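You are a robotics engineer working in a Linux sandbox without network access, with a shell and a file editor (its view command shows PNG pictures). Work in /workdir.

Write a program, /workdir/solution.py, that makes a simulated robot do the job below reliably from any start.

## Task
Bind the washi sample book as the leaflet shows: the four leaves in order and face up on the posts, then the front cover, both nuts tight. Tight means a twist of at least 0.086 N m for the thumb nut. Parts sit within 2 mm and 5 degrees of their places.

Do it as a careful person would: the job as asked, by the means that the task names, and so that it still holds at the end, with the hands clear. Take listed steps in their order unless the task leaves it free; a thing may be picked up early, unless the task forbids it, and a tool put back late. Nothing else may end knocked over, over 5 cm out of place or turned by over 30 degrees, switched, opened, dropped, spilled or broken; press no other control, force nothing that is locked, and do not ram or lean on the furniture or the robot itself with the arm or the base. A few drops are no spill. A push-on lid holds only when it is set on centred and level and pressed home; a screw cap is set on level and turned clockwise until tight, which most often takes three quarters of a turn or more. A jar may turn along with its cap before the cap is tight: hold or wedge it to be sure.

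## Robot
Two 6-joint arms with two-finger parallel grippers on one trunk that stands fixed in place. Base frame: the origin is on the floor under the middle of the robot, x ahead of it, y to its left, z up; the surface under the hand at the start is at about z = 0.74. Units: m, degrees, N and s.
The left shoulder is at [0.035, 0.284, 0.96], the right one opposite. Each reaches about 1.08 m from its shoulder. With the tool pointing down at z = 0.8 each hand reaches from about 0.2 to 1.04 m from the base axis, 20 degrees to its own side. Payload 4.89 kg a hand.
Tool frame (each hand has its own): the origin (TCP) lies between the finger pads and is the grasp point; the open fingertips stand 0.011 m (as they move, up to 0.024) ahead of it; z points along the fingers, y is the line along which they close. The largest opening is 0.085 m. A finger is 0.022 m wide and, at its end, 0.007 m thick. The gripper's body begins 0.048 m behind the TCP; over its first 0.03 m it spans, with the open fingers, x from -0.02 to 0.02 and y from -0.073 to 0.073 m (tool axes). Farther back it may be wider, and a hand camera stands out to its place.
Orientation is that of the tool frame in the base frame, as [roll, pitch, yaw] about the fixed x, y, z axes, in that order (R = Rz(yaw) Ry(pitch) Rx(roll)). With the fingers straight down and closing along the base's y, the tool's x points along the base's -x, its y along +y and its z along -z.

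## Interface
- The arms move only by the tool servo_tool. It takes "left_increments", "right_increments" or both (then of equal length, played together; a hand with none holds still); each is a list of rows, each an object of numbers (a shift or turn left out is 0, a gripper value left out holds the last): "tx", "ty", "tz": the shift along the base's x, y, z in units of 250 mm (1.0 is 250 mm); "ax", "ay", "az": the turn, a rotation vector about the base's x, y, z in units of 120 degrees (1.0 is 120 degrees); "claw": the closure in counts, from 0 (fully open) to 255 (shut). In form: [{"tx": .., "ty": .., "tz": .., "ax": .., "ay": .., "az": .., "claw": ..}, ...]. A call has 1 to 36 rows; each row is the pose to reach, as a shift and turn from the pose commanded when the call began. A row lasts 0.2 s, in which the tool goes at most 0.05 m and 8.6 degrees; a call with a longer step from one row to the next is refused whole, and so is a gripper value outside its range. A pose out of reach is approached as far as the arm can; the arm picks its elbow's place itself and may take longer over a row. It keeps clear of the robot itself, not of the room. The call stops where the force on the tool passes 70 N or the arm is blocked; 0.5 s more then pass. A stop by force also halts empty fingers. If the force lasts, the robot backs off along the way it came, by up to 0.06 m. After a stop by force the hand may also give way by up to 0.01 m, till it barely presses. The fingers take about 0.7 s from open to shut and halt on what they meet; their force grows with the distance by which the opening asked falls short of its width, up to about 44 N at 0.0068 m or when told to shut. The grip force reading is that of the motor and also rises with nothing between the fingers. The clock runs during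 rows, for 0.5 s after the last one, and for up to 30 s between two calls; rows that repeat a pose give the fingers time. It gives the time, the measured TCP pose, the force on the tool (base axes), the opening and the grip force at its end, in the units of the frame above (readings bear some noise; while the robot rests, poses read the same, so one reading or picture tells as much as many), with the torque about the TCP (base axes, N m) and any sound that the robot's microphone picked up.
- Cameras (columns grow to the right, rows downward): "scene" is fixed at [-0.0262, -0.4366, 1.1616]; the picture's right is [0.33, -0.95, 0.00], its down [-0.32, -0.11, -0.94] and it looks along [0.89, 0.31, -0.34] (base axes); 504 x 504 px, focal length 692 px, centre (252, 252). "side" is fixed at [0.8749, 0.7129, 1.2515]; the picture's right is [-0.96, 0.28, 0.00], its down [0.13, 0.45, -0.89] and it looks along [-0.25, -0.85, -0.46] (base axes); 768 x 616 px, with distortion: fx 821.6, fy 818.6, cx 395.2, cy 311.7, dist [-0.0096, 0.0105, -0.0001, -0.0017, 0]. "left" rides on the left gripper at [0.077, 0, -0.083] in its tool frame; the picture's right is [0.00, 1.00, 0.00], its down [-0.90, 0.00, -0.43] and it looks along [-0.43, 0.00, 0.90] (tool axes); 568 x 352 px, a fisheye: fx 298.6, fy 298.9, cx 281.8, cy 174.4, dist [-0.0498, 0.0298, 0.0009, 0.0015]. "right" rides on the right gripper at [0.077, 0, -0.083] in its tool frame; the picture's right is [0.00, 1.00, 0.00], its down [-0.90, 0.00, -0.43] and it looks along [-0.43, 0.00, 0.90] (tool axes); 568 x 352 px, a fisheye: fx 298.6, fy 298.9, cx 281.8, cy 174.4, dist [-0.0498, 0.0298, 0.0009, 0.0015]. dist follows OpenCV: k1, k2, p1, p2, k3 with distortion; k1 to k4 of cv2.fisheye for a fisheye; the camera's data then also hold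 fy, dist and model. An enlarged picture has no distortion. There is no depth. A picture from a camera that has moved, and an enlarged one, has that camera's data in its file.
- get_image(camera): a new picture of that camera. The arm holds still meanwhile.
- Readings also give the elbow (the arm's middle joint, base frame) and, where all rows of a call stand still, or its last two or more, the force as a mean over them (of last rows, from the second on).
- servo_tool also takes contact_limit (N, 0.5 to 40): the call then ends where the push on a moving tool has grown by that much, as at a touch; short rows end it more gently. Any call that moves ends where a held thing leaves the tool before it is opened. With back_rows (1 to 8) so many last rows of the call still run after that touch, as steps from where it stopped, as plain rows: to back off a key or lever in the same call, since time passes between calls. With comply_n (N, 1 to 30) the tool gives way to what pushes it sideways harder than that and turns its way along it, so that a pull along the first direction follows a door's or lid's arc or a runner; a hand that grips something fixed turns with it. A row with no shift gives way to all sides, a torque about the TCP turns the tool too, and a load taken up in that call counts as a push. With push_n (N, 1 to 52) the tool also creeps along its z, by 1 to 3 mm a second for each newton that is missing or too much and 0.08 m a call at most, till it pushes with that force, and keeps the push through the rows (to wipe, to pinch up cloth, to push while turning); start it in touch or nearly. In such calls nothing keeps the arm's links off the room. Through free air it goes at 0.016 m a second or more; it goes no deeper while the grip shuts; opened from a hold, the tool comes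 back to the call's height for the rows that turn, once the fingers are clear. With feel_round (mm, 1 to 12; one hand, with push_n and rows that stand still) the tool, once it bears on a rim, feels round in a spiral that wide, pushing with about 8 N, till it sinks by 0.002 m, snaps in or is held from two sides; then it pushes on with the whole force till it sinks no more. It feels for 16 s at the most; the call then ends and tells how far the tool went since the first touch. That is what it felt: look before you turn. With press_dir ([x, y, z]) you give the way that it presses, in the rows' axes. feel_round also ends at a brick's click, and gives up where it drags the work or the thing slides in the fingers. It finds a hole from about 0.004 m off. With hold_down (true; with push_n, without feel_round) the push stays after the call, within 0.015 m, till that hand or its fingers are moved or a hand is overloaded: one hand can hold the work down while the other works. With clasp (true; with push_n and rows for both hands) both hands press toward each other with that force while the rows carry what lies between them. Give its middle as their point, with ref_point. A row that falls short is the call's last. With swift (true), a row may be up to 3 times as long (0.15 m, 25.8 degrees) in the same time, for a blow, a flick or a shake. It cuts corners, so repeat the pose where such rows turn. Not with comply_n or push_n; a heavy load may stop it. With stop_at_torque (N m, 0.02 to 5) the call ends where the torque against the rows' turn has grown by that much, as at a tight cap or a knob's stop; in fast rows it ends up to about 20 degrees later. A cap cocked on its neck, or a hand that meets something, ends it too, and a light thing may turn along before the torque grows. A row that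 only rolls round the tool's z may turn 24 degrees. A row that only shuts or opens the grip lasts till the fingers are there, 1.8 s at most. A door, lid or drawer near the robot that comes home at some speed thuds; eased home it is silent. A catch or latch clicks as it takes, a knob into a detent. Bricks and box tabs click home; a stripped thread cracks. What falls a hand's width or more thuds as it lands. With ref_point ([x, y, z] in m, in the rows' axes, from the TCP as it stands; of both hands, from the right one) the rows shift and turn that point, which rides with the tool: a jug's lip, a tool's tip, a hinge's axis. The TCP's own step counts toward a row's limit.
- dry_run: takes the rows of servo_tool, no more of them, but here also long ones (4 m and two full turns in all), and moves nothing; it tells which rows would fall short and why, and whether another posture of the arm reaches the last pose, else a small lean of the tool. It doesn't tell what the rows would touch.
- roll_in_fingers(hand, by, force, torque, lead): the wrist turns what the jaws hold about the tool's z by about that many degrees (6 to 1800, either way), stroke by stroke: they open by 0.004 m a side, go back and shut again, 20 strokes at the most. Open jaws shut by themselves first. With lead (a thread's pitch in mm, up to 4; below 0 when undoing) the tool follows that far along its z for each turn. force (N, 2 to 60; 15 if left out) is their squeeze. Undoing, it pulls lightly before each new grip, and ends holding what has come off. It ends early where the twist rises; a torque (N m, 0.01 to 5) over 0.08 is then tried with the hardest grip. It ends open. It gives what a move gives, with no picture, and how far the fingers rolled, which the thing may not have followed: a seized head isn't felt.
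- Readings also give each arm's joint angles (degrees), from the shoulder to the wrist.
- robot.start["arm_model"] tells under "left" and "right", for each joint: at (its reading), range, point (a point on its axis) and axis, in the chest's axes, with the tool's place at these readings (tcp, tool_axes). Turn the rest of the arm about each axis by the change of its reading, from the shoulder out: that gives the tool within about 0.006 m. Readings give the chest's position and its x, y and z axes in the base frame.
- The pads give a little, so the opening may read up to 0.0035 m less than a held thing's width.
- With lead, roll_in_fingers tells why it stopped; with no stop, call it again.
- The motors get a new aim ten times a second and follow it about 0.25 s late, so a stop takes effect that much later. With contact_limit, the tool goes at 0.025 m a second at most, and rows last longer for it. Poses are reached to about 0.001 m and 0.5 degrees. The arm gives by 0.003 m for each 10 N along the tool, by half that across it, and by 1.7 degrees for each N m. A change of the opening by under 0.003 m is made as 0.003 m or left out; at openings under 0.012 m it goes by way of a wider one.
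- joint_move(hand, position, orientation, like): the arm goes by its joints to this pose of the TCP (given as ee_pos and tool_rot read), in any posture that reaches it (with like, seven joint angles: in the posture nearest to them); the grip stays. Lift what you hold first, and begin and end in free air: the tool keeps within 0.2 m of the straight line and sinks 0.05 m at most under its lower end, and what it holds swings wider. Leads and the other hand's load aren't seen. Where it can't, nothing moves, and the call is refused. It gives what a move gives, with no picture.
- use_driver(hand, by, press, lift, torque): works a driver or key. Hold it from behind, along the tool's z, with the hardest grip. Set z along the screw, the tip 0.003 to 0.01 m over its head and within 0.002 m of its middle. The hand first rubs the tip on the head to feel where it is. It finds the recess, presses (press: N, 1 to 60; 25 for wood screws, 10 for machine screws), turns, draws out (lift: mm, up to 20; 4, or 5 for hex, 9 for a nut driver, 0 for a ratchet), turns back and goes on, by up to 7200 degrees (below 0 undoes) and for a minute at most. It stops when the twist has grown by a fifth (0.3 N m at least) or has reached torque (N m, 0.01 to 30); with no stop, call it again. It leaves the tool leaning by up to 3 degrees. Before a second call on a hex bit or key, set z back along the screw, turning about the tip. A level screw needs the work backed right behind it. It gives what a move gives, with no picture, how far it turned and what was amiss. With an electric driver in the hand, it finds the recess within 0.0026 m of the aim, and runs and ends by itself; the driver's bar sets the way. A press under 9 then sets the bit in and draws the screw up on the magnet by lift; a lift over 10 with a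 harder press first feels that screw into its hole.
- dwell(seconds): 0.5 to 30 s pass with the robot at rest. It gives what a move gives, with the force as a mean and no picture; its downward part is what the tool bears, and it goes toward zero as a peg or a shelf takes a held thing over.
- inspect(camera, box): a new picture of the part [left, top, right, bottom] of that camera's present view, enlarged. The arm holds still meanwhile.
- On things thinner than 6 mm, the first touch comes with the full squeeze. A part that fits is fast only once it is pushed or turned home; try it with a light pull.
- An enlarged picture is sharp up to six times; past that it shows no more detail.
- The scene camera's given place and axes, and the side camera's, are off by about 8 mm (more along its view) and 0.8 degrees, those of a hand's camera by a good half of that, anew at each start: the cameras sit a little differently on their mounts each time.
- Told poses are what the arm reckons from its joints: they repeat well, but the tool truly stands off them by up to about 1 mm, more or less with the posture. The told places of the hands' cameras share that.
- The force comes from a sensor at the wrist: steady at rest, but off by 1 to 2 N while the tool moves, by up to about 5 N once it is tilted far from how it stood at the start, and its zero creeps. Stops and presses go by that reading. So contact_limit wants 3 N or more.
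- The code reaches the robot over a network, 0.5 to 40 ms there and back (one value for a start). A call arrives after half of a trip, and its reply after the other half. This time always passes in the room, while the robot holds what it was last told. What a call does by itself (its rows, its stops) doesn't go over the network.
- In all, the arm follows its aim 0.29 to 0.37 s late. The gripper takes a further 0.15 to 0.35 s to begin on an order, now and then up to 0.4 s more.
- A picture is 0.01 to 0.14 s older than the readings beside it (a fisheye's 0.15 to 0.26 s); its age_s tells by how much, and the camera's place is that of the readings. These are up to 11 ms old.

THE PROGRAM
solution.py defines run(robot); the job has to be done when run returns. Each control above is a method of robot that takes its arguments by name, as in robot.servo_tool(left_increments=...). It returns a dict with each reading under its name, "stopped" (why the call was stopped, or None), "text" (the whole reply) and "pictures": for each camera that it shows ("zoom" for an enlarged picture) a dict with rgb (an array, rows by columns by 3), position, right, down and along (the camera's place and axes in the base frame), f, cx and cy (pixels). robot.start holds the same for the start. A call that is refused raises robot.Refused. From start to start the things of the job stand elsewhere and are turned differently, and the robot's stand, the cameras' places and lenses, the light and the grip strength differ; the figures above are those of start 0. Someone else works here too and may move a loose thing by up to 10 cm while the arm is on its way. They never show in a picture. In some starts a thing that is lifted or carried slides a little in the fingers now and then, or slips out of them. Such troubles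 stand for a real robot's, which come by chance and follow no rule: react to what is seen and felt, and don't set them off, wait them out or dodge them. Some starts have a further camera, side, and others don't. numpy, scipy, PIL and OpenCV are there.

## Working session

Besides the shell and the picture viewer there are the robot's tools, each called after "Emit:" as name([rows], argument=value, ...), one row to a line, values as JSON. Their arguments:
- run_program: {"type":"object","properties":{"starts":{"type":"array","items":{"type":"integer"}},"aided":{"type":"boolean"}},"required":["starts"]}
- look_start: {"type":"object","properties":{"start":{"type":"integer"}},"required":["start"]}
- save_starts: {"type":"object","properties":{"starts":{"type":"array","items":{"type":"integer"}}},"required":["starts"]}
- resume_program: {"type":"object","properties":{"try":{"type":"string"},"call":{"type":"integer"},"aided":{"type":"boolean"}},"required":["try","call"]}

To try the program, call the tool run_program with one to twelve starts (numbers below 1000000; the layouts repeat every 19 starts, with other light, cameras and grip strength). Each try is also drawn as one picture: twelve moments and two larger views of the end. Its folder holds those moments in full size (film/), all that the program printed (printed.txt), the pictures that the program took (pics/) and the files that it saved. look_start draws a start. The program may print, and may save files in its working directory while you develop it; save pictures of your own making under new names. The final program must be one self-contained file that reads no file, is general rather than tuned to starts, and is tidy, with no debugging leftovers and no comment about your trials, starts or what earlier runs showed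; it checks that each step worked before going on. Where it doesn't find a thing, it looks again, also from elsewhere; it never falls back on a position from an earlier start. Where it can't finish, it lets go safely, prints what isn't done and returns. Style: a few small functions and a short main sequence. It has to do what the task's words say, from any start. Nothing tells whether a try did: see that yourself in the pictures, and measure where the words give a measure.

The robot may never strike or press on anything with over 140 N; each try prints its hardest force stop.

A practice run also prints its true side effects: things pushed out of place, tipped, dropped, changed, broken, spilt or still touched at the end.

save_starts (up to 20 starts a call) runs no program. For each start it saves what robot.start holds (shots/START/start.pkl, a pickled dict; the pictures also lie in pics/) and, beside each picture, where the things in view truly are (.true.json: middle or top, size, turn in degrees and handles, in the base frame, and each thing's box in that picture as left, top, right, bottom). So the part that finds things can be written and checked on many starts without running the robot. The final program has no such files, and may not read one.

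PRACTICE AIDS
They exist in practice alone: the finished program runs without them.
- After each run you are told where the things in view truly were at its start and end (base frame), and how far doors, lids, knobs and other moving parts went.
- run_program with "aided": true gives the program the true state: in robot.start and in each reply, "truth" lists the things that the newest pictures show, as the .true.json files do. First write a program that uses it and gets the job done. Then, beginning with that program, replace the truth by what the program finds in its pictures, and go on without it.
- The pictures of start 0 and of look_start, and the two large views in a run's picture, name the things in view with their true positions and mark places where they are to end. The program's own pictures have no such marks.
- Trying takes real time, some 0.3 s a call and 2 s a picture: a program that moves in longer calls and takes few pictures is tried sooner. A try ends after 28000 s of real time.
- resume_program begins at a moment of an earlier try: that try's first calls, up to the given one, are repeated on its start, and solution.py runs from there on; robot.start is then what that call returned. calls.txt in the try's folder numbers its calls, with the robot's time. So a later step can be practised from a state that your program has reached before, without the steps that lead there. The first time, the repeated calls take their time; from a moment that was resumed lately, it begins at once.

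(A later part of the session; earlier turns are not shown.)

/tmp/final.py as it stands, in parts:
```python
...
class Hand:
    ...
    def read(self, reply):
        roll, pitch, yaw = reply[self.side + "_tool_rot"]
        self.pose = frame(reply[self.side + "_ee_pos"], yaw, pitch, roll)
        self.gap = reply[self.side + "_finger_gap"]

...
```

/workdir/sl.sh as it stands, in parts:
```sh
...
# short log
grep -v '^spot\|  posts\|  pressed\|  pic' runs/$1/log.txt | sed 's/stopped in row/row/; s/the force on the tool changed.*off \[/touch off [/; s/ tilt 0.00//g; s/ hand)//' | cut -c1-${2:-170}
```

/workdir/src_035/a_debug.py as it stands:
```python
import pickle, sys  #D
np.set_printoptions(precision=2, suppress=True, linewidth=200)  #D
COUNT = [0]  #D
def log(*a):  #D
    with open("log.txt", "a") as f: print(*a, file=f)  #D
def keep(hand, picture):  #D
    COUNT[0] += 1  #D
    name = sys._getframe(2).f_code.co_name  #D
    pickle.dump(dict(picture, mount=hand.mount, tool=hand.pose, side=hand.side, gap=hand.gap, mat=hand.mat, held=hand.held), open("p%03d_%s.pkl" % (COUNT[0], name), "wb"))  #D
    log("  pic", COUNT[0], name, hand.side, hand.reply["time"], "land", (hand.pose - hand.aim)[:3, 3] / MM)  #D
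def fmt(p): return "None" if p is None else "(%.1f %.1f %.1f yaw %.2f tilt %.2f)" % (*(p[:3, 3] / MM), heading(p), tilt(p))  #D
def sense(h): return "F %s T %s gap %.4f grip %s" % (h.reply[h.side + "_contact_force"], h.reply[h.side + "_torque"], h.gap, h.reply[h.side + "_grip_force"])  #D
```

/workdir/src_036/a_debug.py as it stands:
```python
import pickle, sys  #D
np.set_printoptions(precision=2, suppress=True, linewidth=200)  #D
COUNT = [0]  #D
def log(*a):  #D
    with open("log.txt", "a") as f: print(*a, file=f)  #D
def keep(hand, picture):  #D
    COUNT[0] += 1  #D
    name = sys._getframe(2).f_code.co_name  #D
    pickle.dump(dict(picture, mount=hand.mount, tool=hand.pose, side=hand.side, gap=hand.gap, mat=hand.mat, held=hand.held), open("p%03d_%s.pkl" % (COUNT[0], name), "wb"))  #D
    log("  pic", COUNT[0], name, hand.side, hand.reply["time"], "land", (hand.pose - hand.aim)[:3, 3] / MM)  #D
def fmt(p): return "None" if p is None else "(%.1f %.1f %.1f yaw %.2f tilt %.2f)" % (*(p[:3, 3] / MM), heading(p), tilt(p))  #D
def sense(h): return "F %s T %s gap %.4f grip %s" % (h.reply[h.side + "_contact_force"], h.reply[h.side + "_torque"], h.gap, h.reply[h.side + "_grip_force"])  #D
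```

Emit:
run_program(starts=[49,2,4,6,8,13,15,18])

```text
start 49: the program ran to its end; ended at 842 s after 430 calls; force stops 0; side effects: none; picture: runs/038_start49/film.png
truly, at the start (base frame, m): back cover middle [0.649, -0.058, 0.758], turned 138.0 degrees; blue sample leaf middle [0.786, 0.036, 0.763], turned -134.0 degrees; green sample leaf middle [0.537, -0.324, 0.763], turned -139.0 degrees; yellow sample leaf middle [0.849, -0.028, 0.763], turned -138.0 degrees; pink sample leaf middle [0.723, 0.101, 0.763], turned -133.0 degrees; front cover middle [0.477, -0.263, 0.763], turned -134.0 degrees; thumb nut middle [0.447, -0.167, 0.753], turned -136.0 degrees; thumb nut middle [0.422, -0.202, 0.753], turned 35.0 degrees; short leaf rest middle [0.509, -0.295, 0.755], turned -136.0 degrees; black work mat middle [0.607, -0.088, 0.744], turned -136.0 degrees; long leaf rest middle [0.789, 0.034, 0.755], turned -136.0 degrees; sample book leaflet middle [0.903, -0.264, 0.873], turned -144.0 degrees
truly, at the end (base frame, m): back cover middle [0.666, -0.055, 0.758], turned 139.0 degrees; blue sample leaf middle [0.666, -0.056, 0.752], turned 139.0 degrees; green sample leaf middle [0.667, -0.055, 0.754], turned 139.0 degrees; yellow sample leaf middle [0.667, -0.056, 0.756], turned 140.0 degrees; pink sample leaf middle [0.667, -0.055, 0.758], turned 139.0 degrees; front cover middle [0.664, -0.058, 0.76], turned 140.0 degrees; thumb nut middle [0.687, -0.1, 0.767], turned -145.0 degrees; thumb nut middle [0.619, -0.041, 0.767], turned -46.0 degrees; short leaf rest middle [0.509, -0.295, 0.755], turned -136.0 degrees
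The book is bound and both nuts are tight.

start 2: the program ran to its end; ended at 797 s after 390 calls; force stops 0; side effects: none; picture: runs/038_start2/film.png
truly, at the start (base frame, m): back cover middle [0.646, 0.006, 0.758], turned -7.0 degrees; blue sample leaf middle [0.814, 0.126, 0.763], turned -133.0 degrees; green sample leaf middle [0.57, -0.238, 0.763], turned -138.0 degrees; yellow sample leaf middle [0.878, 0.063, 0.763], turned -137.0 degrees; pink sample leaf middle [0.75, 0.19, 0.763], turned -132.0 degrees; front cover middle [0.509, -0.177, 0.763], turned -133.0 degrees; thumb nut middle [0.478, -0.065, 0.753], turned 26.0 degrees; thumb nut middle [0.448, -0.105, 0.753], turned 162.0 degrees; long leaf rest middle [0.817, 0.124, 0.755], turned -135.0 degrees; short leaf rest middle [0.541, -0.209, 0.755], turned -135.0 degrees; black work mat middle [0.636, 0.0, 0.744], turned -135.0 degrees; sample book leaflet middle [0.841, -0.241, 0.873], turned -138.0 degrees
truly, at the end (base frame, m): back cover middle [0.646, -0.002, 0.758], turned -4.0 degrees; blue sample leaf middle [0.646, -0.002, 0.752], turned -4.0 degrees; green sample leaf middle [0.645, -0.002, 0.754], turned -4.0 degrees; yellow sample leaf middle [0.645, -0.002, 0.756], turned -5.0 degrees; pink sample leaf middle [0.646, -0.003, 0.758], turned -4.0 degrees; front cover middle [0.646, 0.001, 0.76], turned -4.0 degrees; thumb nut middle [0.603, 0.021, 0.767], turned -27.0 degrees; thumb nut middle [0.693, 0.014, 0.767], turned 158.0 degrees; short leaf rest middle [0.541, -0.209, 0.755], turned -135.0 degrees
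The book is bound and both nuts are tight.

start 4: the program ran to its end; ended at 702 s after 345 calls; force stops 0; side effects: none; picture: runs/038_start4/film.png
truly, at the start (base frame, m): back cover middle [0.738, 0.021, 0.758], turned -4.0 degrees; blue sample leaf middle [0.889, 0.151, 0.763], turned -133.0 degrees; green sample leaf middle [0.646, -0.214, 0.763], turned -138.0 degrees; yellow sample leaf middle [0.953, 0.088, 0.763], turned -137.0 degrees; pink sample leaf middle [0.825, 0.214, 0.763], turned -132.0 degrees; front cover middle [0.585, -0.153, 0.763], turned -133.0 degrees; thumb nut middle [0.559, -0.032, 0.753], turned 105.0 degrees; thumb nut middle [0.507, -0.104, 0.753], turned -135.0 degrees; short leaf rest middle [0.617, -0.185, 0.755], turned -135.0 degrees; sample book leaflet middle [0.948, -0.227, 0.873], turned -138.0 degrees; black work mat middle [0.712, 0.024, 0.744], turned -135.0 degrees; long leaf rest middle [0.892, 0.148, 0.755], turned -135.0 degrees
truly, at the end (base frame, m): back cover middle [0.748, 0.012, 0.758], turned 0.0 degrees; blue sample leaf middle [0.748, 0.012, 0.752], turned 0.0 degrees; green sample leaf middle [0.748, 0.012, 0.754], turned 1.0 degrees; yellow sample leaf middle [0.748, 0.011, 0.756], turned 1.0 degrees; pink sample leaf middle [0.748, 0.011, 0.758], turned 0.0 degrees; front cover middle [0.747, 0.016, 0.76], turned 1.0 degrees; thumb nut middle [0.703, 0.032, 0.767], turned -136.0 degrees; thumb nut middle [0.793, 0.032, 0.767], turned 165.0 degrees; short leaf rest middle [0.617, -0.185, 0.755], turned -135.0 degrees
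The book is bound and both nuts are tight.

start 6: the program ran to its end; ended at 744 s after 374 calls; force stops 0; side effects: none; picture: runs/038_start6/film.png
truly, at the start (base frame, m): back cover middle [0.661, -0.075, 0.758], turned -154.0 degrees; blue sample leaf middle [0.814, 0.056, 0.763], turned -133.0 degrees; green sample leaf middle [0.57, -0.308, 0.763], turned -138.0 degrees; yellow sample leaf middle [0.878, -0.008, 0.763], turned -137.0 degrees; pink sample leaf middle [0.75, 0.119, 0.763], turned -132.0 degrees; front cover middle [0.509, -0.248, 0.763], turned -133.0 degrees; thumb nut middle [0.46, -0.154, 0.753], turned -83.0 degrees; thumb nut middle [0.431, -0.198, 0.753], turned -135.0 degrees; sample book leaflet middle [0.836, -0.287, 0.873], turned -135.0 degrees; short leaf rest middle [0.541, -0.279, 0.755], turned -135.0 degrees; black work mat middle [0.636, -0.071, 0.744], turned -135.0 degrees; long leaf rest middle [0.817, 0.053, 0.755], turned -135.0 degrees
truly, at the end (base frame, m): back cover middle [0.671, -0.068, 0.758], turned -152.0 degrees; blue sample leaf middle [0.67, -0.068, 0.752], turned -151.0 degrees; green sample leaf middle [0.67, -0.068, 0.754], turned -152.0 degrees; yellow sample leaf middle [0.67, -0.067, 0.756], turned -152.0 degrees; pink sample leaf middle [0.67, -0.068, 0.758], turned -151.0 degrees; front cover middle [0.672, -0.071, 0.76], turned -152.0 degrees; thumb nut middle [0.641, -0.107, 0.767], turned -160.0 degrees; thumb nut middle [0.72, -0.064, 0.767], turned -26.0 degrees; short leaf rest middle [0.541, -0.279, 0.755], turned -135.0 degrees
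The book is bound and both nuts are tight.

start 8: the program ran to its end; ended at 839 s after 409 calls; force stops 0; side effects: none; picture: runs/038_start8/film.png
truly, at the start (base frame, m): back cover middle [0.672, 0.024, 0.758], turned -134.0 degrees; blue sample leaf middle [0.836, 0.165, 0.763], turned -132.0 degrees; green sample leaf middle [0.598, -0.203, 0.763], turned -137.0 degrees; yellow sample leaf middle [0.9, 0.102, 0.763], turned -136.0 degrees; pink sample leaf middle [0.771, 0.227, 0.763], turned -131.0 degrees; front cover middle [0.536, -0.144, 0.763], turned -132.0 degrees; thumb nut middle [0.484, -0.041, 0.753], turned 134.0 degrees; thumb nut middle [0.461, -0.076, 0.753], turned 98.0 degrees; short leaf rest middle [0.569, -0.175, 0.755], turned -134.0 degrees; sample book leaflet middle [0.894, -0.165, 0.873], turned -133.0 degrees; long leaf rest middle [0.839, 0.162, 0.755], turned -134.0 degrees; black work mat middle [0.66, 0.035, 0.744], turned -134.0 degrees
truly, at the end (base frame, m): back cover middle [0.681, 0.018, 0.758], turned -137.0 degrees; blue sample leaf middle [0.681, 0.018, 0.752], turned -138.0 degrees; green sample leaf middle [0.681, 0.018, 0.754], turned -138.0 degrees; yellow sample leaf middle [0.681, 0.017, 0.756], turned -137.0 degrees; pink sample leaf middle [0.681, 0.018, 0.758], turned -137.0 degrees; front cover middle [0.684, 0.014, 0.76], turned -137.0 degrees; thumb nut middle [0.728, 0.034, 0.767], turned 122.0 degrees; thumb nut middle [0.662, -0.028, 0.767], turned 165.0 degrees; short leaf rest middle [0.569, -0.175, 0.755], turned -134.0 degrees
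The book is bound and both nuts are tight.

start 13: the program ran to its end; ended at 986 s after 502 calls; force stops 0; side effects: none; picture: runs/038_start13/film.png
truly, at the start (base frame, m): back cover middle [0.64, -0.053, 0.758], turned 165.0 degrees; blue sample leaf middle [0.813, 0.068, 0.763], turned -132.0 degrees; green sample leaf middle [0.574, -0.299, 0.763], turned -137.0 degrees; yellow sample leaf middle [0.878, 0.006, 0.763], turned -136.0 degrees; pink sample leaf middle [0.748, 0.131, 0.763], turned -131.0 degrees; front cover middle [0.512, -0.239, 0.763], turned -132.0 degrees; thumb nut middle [0.479, -0.12, 0.753], turned 4.0 degrees; thumb nut middle [0.434, -0.191, 0.753], turned -134.0 degrees; sample book leaflet middle [0.83, -0.315, 0.873], turned -140.0 degrees; short leaf rest middle [0.545, -0.271, 0.755], turned -134.0 degrees; black work mat middle [0.637, -0.061, 0.744], turned -134.0 degrees; long leaf rest middle [0.816, 0.065, 0.755], turned -134.0 degrees
truly, at the end (base frame, m): back cover middle [0.634, -0.049, 0.758], turned 172.0 degrees; blue sample leaf middle [0.635, -0.049, 0.752], turned 173.0 degrees; green sample leaf middle [0.634, -0.048, 0.754], turned 172.0 degrees; yellow sample leaf middle [0.633, -0.049, 0.756], turned 172.0 degrees; pink sample leaf middle [0.634, -0.049, 0.758], turned 172.0 degrees; front cover middle [0.634, -0.053, 0.76], turned 172.0 degrees; thumb nut middle [0.676, -0.075, 0.767], turned 65.0 degrees; thumb nut middle [0.587, -0.063, 0.767], turned 162.0 degrees; short leaf rest middle [0.545, -0.271, 0.755], turned -134.0 degrees
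The book is bound and both nuts are tight.

start 15: the program ran to its end; ended at 666 s after 332 calls; force stops 0; side effects: none; picture: runs/038_start15/film.png
truly, at the start (base frame, m): back cover middle [0.655, 0.007, 0.758], turned -135.0 degrees; blue sample leaf middle [0.82, 0.145, 0.763], turned -133.0 degrees; green sample leaf middle [0.578, -0.219, 0.763], turned -138.0 degrees; yellow sample leaf middle [0.884, 0.082, 0.763], turned -137.0 degrees; pink sample leaf middle [0.756, 0.209, 0.763], turned -132.0 degrees; front cover middle [0.517, -0.159, 0.763], turned -133.0 degrees; thumb nut middle [0.484, -0.064, 0.753], turned -135.0 degrees; thumb nut middle [0.46, -0.111, 0.753], turned -136.0 degrees; short leaf rest middle [0.549, -0.191, 0.755], turned -135.0 degrees; sample book leaflet middle [0.917, -0.172, 0.873], turned -129.0 degrees; black work mat middle [0.643, 0.018, 0.744], turned -135.0 degrees; long leaf rest middle [0.823, 0.143, 0.755], turned -135.0 degrees
truly, at the end (base frame, m): back cover middle [0.656, 0.006, 0.758], turned -132.0 degrees; blue sample leaf middle [0.657, 0.006, 0.752], turned -132.0 degrees; green sample leaf middle [0.657, 0.005, 0.754], turned -132.0 degrees; yellow sample leaf middle [0.656, 0.006, 0.756], turned -132.0 degrees; pink sample leaf middle [0.656, 0.006, 0.758], turned -132.0 degrees; front cover middle [0.659, 0.003, 0.76], turned -132.0 degrees; thumb nut middle [0.641, -0.041, 0.767], turned 152.0 degrees; thumb nut middle [0.701, 0.026, 0.767], turned -140.0 degrees; short leaf rest middle [0.549, -0.19, 0.755], turned -135.0 degrees
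The book is bound and both nuts are tight.

start 18: the program ran to its end; ended at 701 s after 345 calls; force stops 0; side effects: none; picture: runs/038_start18/film.png
truly, at the start (base frame, m): back cover middle [0.686, -0.029, 0.758], turned 16.0 degrees; blue sample leaf middle [0.849, 0.091, 0.763], turned -133.0 degrees; green sample leaf middle [0.605, -0.273, 0.763], turned -138.0 degrees; yellow sample leaf middle [0.913, 0.027, 0.763], turned -137.0 degrees; pink sample leaf middle [0.785, 0.155, 0.763], turned -132.0 degrees; front cover middle [0.544, -0.212, 0.763], turned -133.0 degrees; thumb nut middle [0.513, -0.117, 0.753], turned -135.0 degrees; thumb nut middle [0.473, -0.131, 0.753], turned -115.0 degrees; black work mat middle [0.672, -0.035, 0.744], turned -135.0 degrees; long leaf rest middle [0.852, 0.088, 0.755], turned -135.0 degrees; short leaf rest middle [0.576, -0.244, 0.755], turned -135.0 degrees
truly, at the end (base frame, m): back cover middle [0.697, -0.02, 0.758], turned 13.0 degrees; blue sample leaf middle [0.697, -0.019, 0.752], turned 13.0 degrees; green sample leaf middle [0.697, -0.02, 0.754], turned 12.0 degrees; yellow sample leaf middle [0.696, -0.02, 0.756], turned 13.0 degrees; pink sample leaf middle [0.697, -0.021, 0.758], turned 12.0 degrees; front cover middle [0.696, -0.017, 0.76], turned 12.0 degrees; thumb nut middle [0.736, 0.009, 0.767], turned 123.0 degrees; thumb nut middle [0.648, -0.01, 0.767], turned -35.0 degrees; short leaf rest middle [0.577, -0.244, 0.755], turned -135.0 degrees
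The book is bound and both nuts are tight.
```

```bash
cd /workdir && ./st.sh $(cd runs; ls -d 038_*) | sed 's/call([0-9.]*) calr([0-9.]*)//'; grep -h "^preplan" runs/038_start*/log.txt | awk '{print $4,$5,$6}' | sort | uniq -c | tr '\n' ';'
```

```text
== 038_start13
 low-0.1 low0.6 low0.0 low0.9 R low0.9 low0.5 low0.0 low0.7 R low0.9 low0.9 low0.2 low-0.0 R low0.5 low0.7 low0.6 low13.8 low11.5 slide(-0,0,0deg) low10.2 low8.3 low8.4 | nut h(0.1,-0.0,17.3,0) sunk1.96 ....... 43T 28T 11T seat0.52 R | nut h(-0.4,0.5,18.0,0) sunk1.99 ....... 44T 25T 40T seat0.45 R
== 038_start15
 low14.2 low11.2 low10.7 low8.6 low8.0 | nut h(-0.1,0.1,17.3,0) sunk2.14 ....... 34T 22T 28T seat0.65 R | nut h(0.3,0.1,16.9,0) sunk2.01 ....... 63T 14T 12T seat0.19 R
== 038_start18
 low15.5 low11.7 low10.8 low8.1 low7.8 | nut h(-0.3,-0.0,16.6,0) sunk2.14 ....... 64T 22T 21T seat1.01 R | nut h(0.7,-0.0,16.9,0) sunk2.13 ....... 55T 43T 11T seat0.63 R
== 038_start2
 low14.2 slide(0,3,7deg) low11.7 slide(-5,-5,1deg) low5.1 low7.8 low6.5 | nut h(0.0,0.3,17.3,0) sunk1.97 ....... 36T 20T 3T seat0.09 R | nut SLIP@467.5 R | nut R TIP90 | nut R | nut h(0.6,0.3,16.6,0) sunk2.03 ....... 34T 16T 3T seat0.03 R
== 038_start4
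 low14.1 low11.9 slide(-1,-0,-0deg) low11.6 low8.4 low7.3 | nut h(0.6,-0.0,17.2,0) sunk1.72 ....... 30T 21T 21T seat0.39 R | nut h(-0.0,-0.0,17.7,0) sunk1.74 ....... 43T 17T 17T seat0.27 R
== 038_start49
 low13.0 low12.1 low9.8 low8.0 low8.3 | nut h(0.5,0.2,17.5,0) sunk1.98 .. 19T . 12T . 304T 218T 45F 45F 45F 45F 45F 45F 45F 45F 45F 22T 9T seat0.49 R | nut h(0.3,-0.2,17.3,0) sunk1.89 ....... 61T 11T 9T seat0.14 R
== 038_start6
 low0.9 low13.8 low12.2 low0.9 low1.0 low0.7 low10.3 low8.5 low7.0 | nut h(-0.1,-0.2,17.6,0) sunk2.01 ....... 51T 14T 5T seat0.62 R | nut h(1.7,-0.2,16.6,0) sunk2.12 ....... 34T 16T 15T seat0.96 R
== 038_start8
 SLIP@78.2 R | blue l180/18@-13 slide(-0,0,-4deg) low17.0 low11.9 low10.0 low9.1 low7.8 | nut SLIP@299.7 R | nut h(0.8,0.0,17.0,0) sunk0.08 h(1.0,-0.0,17.1,0) sunk1.71 ....... 36T 28T 1T seat1.15 R | nut SLIP@597.1 R | nut h(0.0,-0.4,17.7,0) sunk1.85 ....... 41T 25T 2T seat0.68 R
      2 left 0 -18;     30 left 0 0;     29 left 180 0;     18 right 0 0;      6 right 180 0;      2 right 180 12;
```

```bash
cd /workdir && grep -v "^spot\|  pic\|^mat\|STOP" runs/038_start13/log.txt | cut -c1-125 | sed 's/ tilt 0.00//g' | sed -n 1,60p; grep "^preplan\|^lowered" runs/038_start13/log.txt | cut -c1-50 | head -24 | tr '\n' ';'
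```

```text
  measure back cover (639.4 -58.9 751.8 yaw 165.07 tilt 0.31) [0.96 1.   1.   1.  ] like 0.97 True
  measure back cover (643.2 -50.4 751.7 yaw -14.90 tilt 0.21) [1. 1. 1. 1.] like 0.95 True
  measure back cover (640.7 -55.5 751.7 yaw 165.17 tilt 0.38) [1. 1. 1. 1.] like 0.95 True
calib left [ 0.47 -1.81  0.12] [-0.01 -0.15 -0.6 ] (639.9 -57.2 750.8 yaw 165.62 tilt 0.12) [0.15 0.28 0.69]
  measure back cover (637.1 -45.5 768.4 yaw -15.02 tilt 0.50) [1.   1.   0.82 1.  ] like 0.95 True
  measure back cover (637.1 -53.1 768.6 yaw -15.01 tilt 0.50) [1. 1. 1. 1.] like 0.95 True
  measure back cover (642.5 -62.5 768.5 yaw 164.96 tilt 0.61) [1.   0.91 0.89 1.  ] like 0.93 True
calib right [ 2.73 -1.5  18.11] [ 0.38 -0.37  0.14] (639.6 -57.2 751.0 yaw 164.68 tilt 0.14) [0.07 0.13 0.19]
preplan blue leaf left 0 0 0 0.91 [0 0 0 0 0 0]
  measure blue leaf (816.0 66.1 764.2 yaw -131.32 tilt 0.31) [1.   1.   1.   1.   0.75 1.  ] like 0.90 True
on stack? (-137.6 -165.5 11.4 yaw 64.00)
preplan blue leaf left 0 0 0 0.91 [0 0 0 0 0 0]
gripped sheet 0.0 F [-1.2, 0.4, 0.5] T [-0.07, -0.16, 0.01] gap 0.0500 grip 17.0
  measure blue leaf (682.7 12.3 784.0 yaw 165.33 tilt 0.36) [0.88 0.84 1.   1.   1.   0.92] like 0.85 True
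  measure back cover (641.1 -57.7 750.7 yaw 165.67) [0.91 0.81 1.   0.64] like 0.87 True
  post [ 0.25 -0.35  0.  ] margin 1.73
  post [ 0.  -0.3  0. ] margin 2.23
  book (639.6 -57.2 751.0 yaw 164.68) -> (641.3 -58.0 750.7 yaw 165.68)
held (-0.3 -0.3 16.5 yaw 0.02 tilt 0.10) -> (-0.4 0.5 16.6 yaw -0.33 tilt 0.29)
   aim [-0.13  0.23 -0.2 ] yaw -0.16
lowered -0.1 F [-0.9, 1.5, 0.7] T [-0.21, -0.14, 0.0] gap 0.0500 grip 17.0
  measure blue leaf (683.0 12.1 784.7 yaw 165.87 tilt 0.12) [0.91 0.83 1.   1.   1.   1.  ] like 0.85 True
  measure back cover (641.3 -57.7 751.0 yaw 165.67) [0.91 0.81 1.   0.64] like 0.87 True
  post [ 0.3 -0.4  0. ] margin 1.72
  post [-0.05 -0.25  0.  ] margin 2.27
  book (641.3 -58.0 750.7 yaw 165.68) -> (641.4 -58.0 751.0 yaw 165.64)
held (-0.4 0.5 16.6 yaw -0.33 tilt 0.29) -> (-0.3 0.5 16.6 yaw -0.37 tilt 0.23)
   aim [ 0.2   0.21 -0.74] yaw -0.23
lowered 0.6 F [-0.7, 0.5, 1.1] T [0.0, -0.13, 0.01] gap 0.0500 grip 17.4
  measure blue leaf (683.4 11.5 784.6 yaw 165.88 tilt 0.43) [0.88 0.84 1.   1.   0.92 0.75] like 0.85 True
  measure back cover (641.3 -57.6 751.0 yaw 165.69) [0.91 0.81 1.   0.64] like 0.87 True
  post [ 0.3 -0.4  0. ] margin 1.71
  post [-0.05 -0.3   0.  ] margin 2.22
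  book (641.4 -58.0 751.0 yaw 165.64) -> (641.4 -57.9 751.0 yaw 165.69)
held (-0.3 0.5 16.6 yaw -0.37 tilt 0.23) -> (-0.4 0.5 16.6 yaw -0.38 tilt 0.23)
   aim [-0.09  0.7  -0.08] yaw -0.19
   aim [ 0.71 -0.9  -0.18] yaw -0.19
   aim [-0.19  0.5  -0.08] yaw -0.19
lowered 0.0 F [-1.3, 0.4, 1.2] T [-0.03, -0.21, 0.01] gap 0.0500 grip 17.0
  measure blue leaf (682.8 11.8 784.7 yaw 165.92 tilt 0.13) [0.91 0.81 1.   1.   1.   0.83] like 0.85 True
  measure back cover (641.1 -57.6 751.3 yaw 165.69) [0.9  0.81 1.   0.64] like 0.87 True
  post [ 0.2  -0.35  0.  ] margin 1.73
  post [-0.05 -0.3   0.  ] margin 2.25
  book (641.4 -57.9 751.0 yaw 165.69) -> (641.2 -57.9 751.3 yaw 165.70)
held (-0.4 0.5 16.6 yaw -0.38 tilt 0.23) -> (-0.4 0.5 16.6 yaw -0.42 tilt 0.23)
   aim [0.11 0.84 0.31] yaw -0.22
   aim [ 0.01 -0.36  0.41] yaw -0.22
lowered 0.9 F [-0.3, 0.3, 1.2] T [-0.04, -0.03, 0.02] gap 0.0500 grip 17.2
RECOVER
  measure back cover (639.5 -57.9 750.8 yaw 165.71) [0.97 1.   1.   1.  ] like 0.98 True
  post [ 0.15 -0.2   0.  ] margin 1.67
  post [-0.05 -0.05  0.  ] margin 1.80
  book (641.2 -57.9 751.3 yaw 165.70) -> (639.5 -58.0 750.8 yaw 165.65)
preplan blue leaf left 0 0 0 0.91 [0 0 0 0 0 0]
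  measure blue leaf (816.1 65.8 764.3 yaw -131.23 tilt 0.32) [1.   1.   1.   1.   0.83 1.  ] like 0.89 True
on stack? (-140.4 -163.7 11.5 yaw 63.12)
preplan blue leaf left 0 0 0 0.91 [0 0 0 0 0 0]
gripped sheet 0.0 F [-0.9, 0.5, 0.7] T [-0.08, -0.11, 0.01] gap 0.0500 grip 16.8
  measure blue leaf (681.5 12.0 785.2 yaw 165.83 tilt 0.14) [0.87 0.83 1.   1.   1.   0.92] like 0.85 True
  measure back cover (641.6 -57.7 751.3 yaw 165.62) [0.9  0.8  1.   0.61] like 0.86 True
preplan blue leaf left 0 0 0 0.91 [0 0 0 0 0 0];preplan blue leaf left 0 0 0 0.91 [0 0 0 0 0 0];lowered -0.1 F [-0.9, 1.5, 0.7] T [-0.21, -0.14, 0;lowered 0.6 F [-0.7, 0.5, 1.1] T [0.0, -0.13, 0.01;lowered 0.0 F [-1.3, 0.4, 1.2] T [-0.03, -0.21, 0.;lowered 0.9 F [-0.3, 0.3, 1.2] T [-0.04, -0.03, 0.;preplan blue leaf left 0 0 0 0.91 [0 0 0 0 0 0];preplan blue leaf left 0 0 0 0.91 [0 0 0 0 0 0];lowered 0.9 F [-1.5, 0.3, 0.1] T [-0.02, -0.19, 0.;lowered 0.5 F [-1.1, 0.7, 1.5] T [-0.05, -0.16, 0.;lowered 0.0 F [-0.3, 0.5, 1.9] T [-0.07, -0.02, 0.;lowered 0.7 F [-1.1, 1.6, 0.2] T [-0.19, -0.14, 0.;preplan blue leaf left 0 0 0 0.91 [0 0 0 0 0 0];preplan blue leaf left 0 0 0 0.91 [0 0 0 0 0 0];lowered 0.9 F [-1.0, 1.1, 0.5] T [-0.14, -0.14, 0.;lowered 0.9 F [-1.6, 1.2, 0.5] T [-0.15, -0.24, 0.;lowered 0.2 F [-1.0, 1.0, 0.9] T [-0.13, -0.16, 0.;lowered -0.0 F [-1.2, 0.9, 1.0] T [-0.13, -0.19, 0;preplan blue leaf left 0 0 0 0.91 [0 0 0 0 0 0];preplan blue leaf left 0 0 0 0.91 [0 0 0 0 0 0];lowered 0.5 F [-1.3, 1.6, 0.6] T [-0.21, -0.22, 0.;lowered 0.7 F [-0.8, 0.7, 0.4] T [-0.09, -0.07, 0.;lowered 0.6 F [-0.7, 0.7, 0.9] T [-0.08, -0.11, 0.;lowered 13.8 F [-0.8, 0.2, 0.9] T [-0.02, -0.11, 0;
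```

```bash
cd /workdir && cat > t19.py <<'E'
import glob,re,sys,collections,numpy as np
D=[];X=[];fails=collections.Counter();n=0
for f in sorted(glob.glob('/workdir/runs/%s_*/log.txt'%sys.argv[1])):
    T=open(f).read(); run=f.split('/')[-2]
    y=dict((m[1],float(m[2])) for m in re.finditer(r'calib (\w+) .*?yaw (\S+)',T))
    if len(y)==2: D.append(((y['left']-y['right']+180)%360-180,run))
    E=collections.defaultdict(list); last=None
    for l in T.split('\n'):
        if l.startswith('  pic'): ctx,side=l.split()[2:4]
        if l.startswith('lowered'):
            n+=1
            if float(l.split()[1])<1.8: fails[run]+=1
        if l.startswith('on stack?') and ctx=='see_bound': E[side].append([float(v) for v in l[11:].split()[:2]])
    for s,v in E.items(): X.append((np.mean(v,0).round(2).tolist(),len(v),run,s))
d=np.array([v for v,_ in D]); print('yaw left-right: rms %.2f'%np.sqrt((d**2).mean()),len(d),[(round(v,2),r) for v,r in sorted(D,key=lambda t:-abs(t[0]))[:6]])
x=np.array([v[0] for v in X]); print('stack error rms',np.sqrt((x**2).mean(0)).round(2),sorted(X,key=lambda t:-abs(t[0][0]))[:6])
print('lowerings',n,'failed',sum(fails.values()),dict(fails))
E
python3 t19.py '03[0-8]'; grep -o '"name": "back cover"[^}]*' shots/13/pics/*left.true.json | head -1 | cut -c1-300; ls shots | tr '\n' ' '
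```

```text
yaw left-right: rms 0.37 57 [(0.94, '038_start13'), (0.83, '033_start14'), (-0.8, '034_start12'), (-0.79, '035_start1'), (-0.71, '038_start49'), (0.57, '030_start24')]
stack error rms [0.34 0.28] [([0.9, -0.2], 1, '030_start27', 'right'), ([0.78, -0.05], 4, '030_start27', 'left'), ([0.73, 0.4], 3, '033_start3', 'left'), ([-0.72, -0.2], 4, '030_start23', 'left'), ([0.7, -0.7], 1, '038_start2', 'right'), ([-0.6, 0.3], 1, '031_start34', 'right')]
lowerings 319 failed 44 {'030_start20': 1, '030_start22': 1, '030_start23': 1, '030_start24': 3, '031_start32': 6, '031_start35': 1, '031_start36': 2, '032_start38': 2, '032_start43': 2, '032_start44': 1, '032_start46': 1, '033_start3': 1, '034_start12': 2, '034_start5': 1, '038_start13': 15, '038_start6': 4}
"name": "back cover", "centre": [0.64, -0.053, 0.758], "size": [0.14, 0.058, 0.021], "yaw": 165.0, "tilt": 0, "foot_top_z": [0.748, 0.769], "box": [129, 125, 165, 211]
0 1 10 11 12 13 14 15 16 17 18 19 2 3 4 5 6 7 8 9 
```

```bash
cd /workdir && ls && cat build.sh final.sh && wc -l src/*.py
```

```text
__pycache__
build.sh
cat.py
dev.py
dump.py
e1.py
e2.py
e3.py
e4.py
e5.py
e6.py
e7.py
e8.py
ed.py
final.sh
final_036.py
fl.py
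g0.py
g1.py
kin.py
lay.py
mont.py
pics
pv.py
runs
shots
sl.sh
slippy.py
solution.py
src
src_017
src_026
src_030
src_032
src_035
src_036
st.sh
start0
t1.py
t10.py
t11.py
t12.py
t13.py
t14.py
t15.py
t16.py
t17.py
t18.py
t19.py
t2.py
t3.py
t4.py
t5.py
t6.py
t7.py
t8.py
t9.py
v
x1.py
x2.py
xlib.py
xr.py
#!/bin/bash
cd /workdir; cat src/a_base.py src/a_debug.py src/b_parts.py src/b_view.py src/c_vision.py src/d_hand.py src/e_desk.py src/f_sheets.py $(ls src/g_*.py 2>/dev/null) ${1:-src/h_main.py} > solution.py; python3 -m py_compile solution.py && wc -l solution.py
#!/bin/bash
cd /workdir; ./build.sh >/dev/null; grep -v '#D$' solution.py > /tmp/final.py; cp /tmp/final.py solution.py; python3 -m py_compile solution.py && wc -l solution.py
   67 src/a_base.py
   12 src/a_debug.py
   90 src/b_parts.py
   37 src/b_view.py
  220 src/c_vision.py
  197 src/d_hand.py
  203 src/e_desk.py
  155 src/f_sheets.py
  211 src/g_nuts.py
   19 src/h_main.py
 1211 total
```

```bash
cd /workdir && cat src/a_base.py src/a_debug.py src/b_parts.py src/b_view.py
```

```text
"""Binds the washi sample book: four leaves and the front cover onto the posts, then both thumb nuts tight.

All things are found and measured with the hands' cameras. Poses are 4 x 4 matrices in the base frame.
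"""
import itertools

import cv2
import numpy as np
from scipy.spatial.transform import Rotation

MM = 0.001


def frame(at=(0, 0, 0), yaw=0.0, pitch=0.0, roll=0.0):
    pose = np.eye(4)
    pose[:3, :3] = Rotation.from_euler("xyz", [roll, pitch, yaw], degrees=True).as_matrix()
    pose[:3, 3] = at
    return pose


def screw(six):
    """The pose made of a shift (m) and a rotation vector (rad)."""
    pose = np.eye(4)
    pose[:3, :3] = Rotation.from_rotvec(six[3:6]).as_matrix()
    pose[:3, 3] = six[:3]
    return pose


def inverse(pose):
    return np.linalg.inv(pose)


def apply(pose, points):
    return np.asarray(points, float) @ pose[:3, :3].T + pose[:3, 3]


def lifted(pose, height):
    return frame((0, 0, height)) @ pose


def heading(pose):
    return np.degrees(np.arctan2(pose[1, 0], pose[0, 0]))


def tilt(pose):
    return np.degrees(np.arccos(np.clip(abs(pose[2, 2]), 0, 1)))


def distance(pose, other):
    """How far apart two poses are, seen from above."""
    return np.linalg.norm(pose[:2, 3] - other[:2, 3])


def levelled(pose):
    return frame(pose[:3, 3], heading(pose))


def unit(vectors):
    return vectors / np.maximum(np.linalg.norm(vectors, axis=-1, keepdims=True), 1e-12)


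def wrapped(degrees):
    return (degrees + 180) % 360 - 180


def grid(xs, ys):
    return np.array([(x, y, 0) for x in xs for y in ys]) * MM
import pickle, sys  #D
np.set_printoptions(precision=2, suppress=True, linewidth=200)  #D
COUNT = [0]  #D
def log(*a):  #D
    with open("log.txt", "a") as f: print(*a, file=f)  #D
def keep(hand, picture):  #D
    COUNT[0] += 1  #D
    name = sys._getframe(2).f_code.co_name  #D
    pickle.dump(dict(picture, mount=hand.mount, tool=hand.pose, side=hand.side, gap=hand.gap, mat=hand.mat, held=hand.held), open("p%03d_%s.pkl" % (COUNT[0], name), "wb"))  #D
    log("  pic", COUNT[0], name, hand.side, hand.reply["time"], "land", (hand.pose - hand.aim)[:3, 3] / MM)  #D
def fmt(p): return "None" if p is None else "(%.1f %.1f %.1f yaw %.2f tilt %.2f)" % (*(p[:3, 3] / MM), heading(p), tilt(p))  #D
def sense(h): return "F %s T %s gap %.4f grip %s" % (h.reply[h.side + "_contact_force"], h.reply[h.side + "_torque"], h.gap, h.reply[h.side + "_grip_force"])  #D


# ---------------------------------------------------------------- the parts
# A part's frame lies in the middle of its top face. On a sheet, x runs along it and y to its spine.

HOLES = np.array([[-45, 16, 0], [45, 16, 0]]) * MM
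POST_HEIGHT = 18 * MM
MAT_COLOUR, MAT_SIZE = (50, 52, 56), np.array([680, 360]) * MM


def edge(start, end):
    """Points along a straight edge (mm) that has the part on its left, with their outward normals."""
    start, end = np.array(start, float), np.array(end, float)
    length = np.linalg.norm(end - start)
    way = (end - start) / length
    return [[*(start + s * way), way[1], -way[0]] for s in np.arange(2, length - 1.9, 2)]


def rim(centre, radius, count, outward=1):
    ways = [(np.cos(a), np.sin(a)) for a in np.linspace(0, 2 * np.pi, count, endpoint=False)]
    return [[centre[0] + radius * c, centre[1] + radius * s, outward * c, outward * s] for c, s in ways]


class Part:
    """Outline and colours of a part's top face; all arguments are in mm."""

    def __init__(self, name, thickness, width, sides, plain, paint, extent):
        self.name, self.thickness, self.width = name, thickness * MM, width * MM
        outline = np.array([point for side in sides for point in side])
        self.side = np.concatenate([[k] * len(side) for k, side in enumerate(sides)])
        self.points = np.c_[outline[:, :2] * MM, np.zeros(len(outline))]
        self.normals = np.c_[outline[:, 2:], np.zeros(len(outline))]
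        self.plain = np.c_[np.array(plain) * MM, np.zeros(len(plain))]
        self.paint, self.extent = paint, np.array(extent) * MM
        self.round = len(sides) < 4

    def drawing(self, step):
        """How the part looks on the mat from above, at one pixel a step."""
        counts = 2 * np.round(self.extent / step).astype(int) + 1
        x, y = np.meshgrid(*[(np.arange(4 * n) - 2 * n + 0.5) * step / 4 / MM for n in counts])
        fine = np.full((*x.shape, 3), MAT_COLOUR, np.float32)
        for shape, colour in self.paint:
            if len(shape) == 1:
                fine[np.hypot(x, y) < shape[0]] = colour
            else:
                fine[(x > shape[0]) & (x < shape[1]) & (y > shape[2]) & (y < shape[3])] = colour
        return cv2.resize(fine, tuple(counts.tolist()), interpolation=cv2.INTER_AREA)


def sheet(name, thickness, colour, patches=(), tab=None, fore=-25, holes=True):
    paint = [((-70, 70, fore, 25), colour), *patches]
    fore_edge = edge((-70, fore), (70, fore))
    if tab is not None:
        paint.append(((tab - 15, tab + 15, fore - 8, fore), colour))
        fore_edge = [point for point in fore_edge if abs(point[0] - tab) > 18]
        fore_edge += edge((tab - 14, fore - 8), (tab + 14, fore - 8))
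    sides = [edge((70, 25), (-70, 25)), fore_edge, edge((70, fore), (70, 25)), edge((-70, 25), (-70, fore))]
    sides += [rim(hole / MM, 3.25, 12, -1) for hole in HOLES if holes]
    plain = [(x, y) for x in (-62, -34, -20, -7, 7, 20, 34, 62) for y in (11, 16, 21)]
    part = Part(name, thickness, 25 - fore, sides, plain, paint, (80, 42))
    part.tab = tab
    return part


def leaf(name, tab, colour, swatches):
    patches = [((25.8 * k - 10, 25.8 * k + 10, -21.5, 5.5), c) for k, c in enumerate(swatches, -2)]
    return sheet(name + " leaf", 2, colour, patches, tab)


def nut_face(name, extent):
    return Part(name, 11, 18, [rim((0, 0), 9, 48), rim((0, 0), 2.8, 32, -1)], [p[:2] for p in rim((0, 0), 5.8, 12)],
                [((9,), (220, 175, 80)), ((2.8,), (25, 20, 10))], (extent, extent))


BROWN = (178, 143, 91)
BACK = sheet("back cover", 3, BROWN, fore=-33, holes=False)
BLUE = leaf("blue", 51.4, (118, 174, 225),
            [(87, 141, 207), (167, 204, 233), (80, 101, 158), (198, 221, 234), (144, 146, 203)])
GREEN = leaf("green", 17.1, (124, 195, 119),
             [(79, 141, 93), (170, 209, 120), (216, 211, 92), (95, 130, 105), (213, 119, 69)])
YELLOW = leaf("yellow", -17.1, (230, 205, 95),
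              [(230, 118, 85), (236, 185, 113), (218, 92, 89), (235, 215, 135), (228, 107, 69)])
PINK = leaf("pink", -51.4, (230, 146, 177),
            [(227, 115, 153), (234, 176, 197), (215, 91, 135), (234, 198, 210), (209, 88, 133)])
FRONT = sheet("front cover", 3, BROWN, [((-55, 55, -22, 4), (222, 219, 206)), ((-54, -37, -17, -1), (187, 91, 114)),
                                        ((39, 51, -15, -3), (202, 166, 54))])
LEAFLET_ORDER = [BLUE, GREEN, YELLOW, PINK, FRONT]
NUT = nut_face("thumb nut", 14)
BORE = nut_face("thumb nut's middle", 6)
KNURL = 8 * MM  # the height of a nut without the collar under it


class View:
    """A picture with the pose of its camera."""

    def __init__(self, picture, pose):
        self.picture, self.pose = picture, pose
        self.rgb = cv2.GaussianBlur(np.asarray(picture["rgb"], np.float32), (0, 0), 0.7)

    def project(self, points, camera=None):
        camera = self.pose if camera is None else camera
        local = (np.asarray(points, float) - camera[:3, 3]) @ camera[:3, :3]
        flat = local[..., :2] / np.maximum(local[..., 2:], 1e-4)
        picture = self.picture
        if picture.get("model") == "fisheye":
            radius = np.maximum(np.linalg.norm(flat, axis=-1, keepdims=True), 1e-9)
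            angle = np.arctan(radius)
            flat = flat / radius * angle * np.polyval([*picture["dist"][3::-1], 1], angle ** 2)
        return flat * [picture["f"], picture.get("fy", picture["f"])] + [picture["cx"] - 0.5, picture["cy"] - 0.5]

    def holds(self, pixels):
        height, width = self.rgb.shape[:2]
        return np.all((pixels >= 1) & (pixels <= [width - 2, height - 2]), axis=-1)

    def colours(self, pixels):
        table = np.clip(pixels, -9, 9999).astype(np.float32).reshape(-1, pixels.shape[-2], 2)
        found = cv2.remap(self.rgb, table, None, cv2.INTER_LINEAR, borderMode=cv2.BORDER_REPLICATE)
        return found.reshape(*pixels.shape[:-1], 3)

    def plan(self, plane, half, step):
        """The picture redrawn on a plane, with columns along its x and rows along its y."""
        size = 2 * round(half / step) + 1
        ticks = (np.arange(2 * size) - size + 0.5) * step / 2
        x, y = np.meshgrid(ticks, ticks)
        pixels = self.project(apply(plane, np.dstack([x, y, 0 * x])))
        fine = np.where(self.holds(pixels)[..., None], self.colours(pixels), np.float32(MAT_COLOUR))
        return cv2.resize(fine, (size, size), interpolation=cv2.INTER_AREA)
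```

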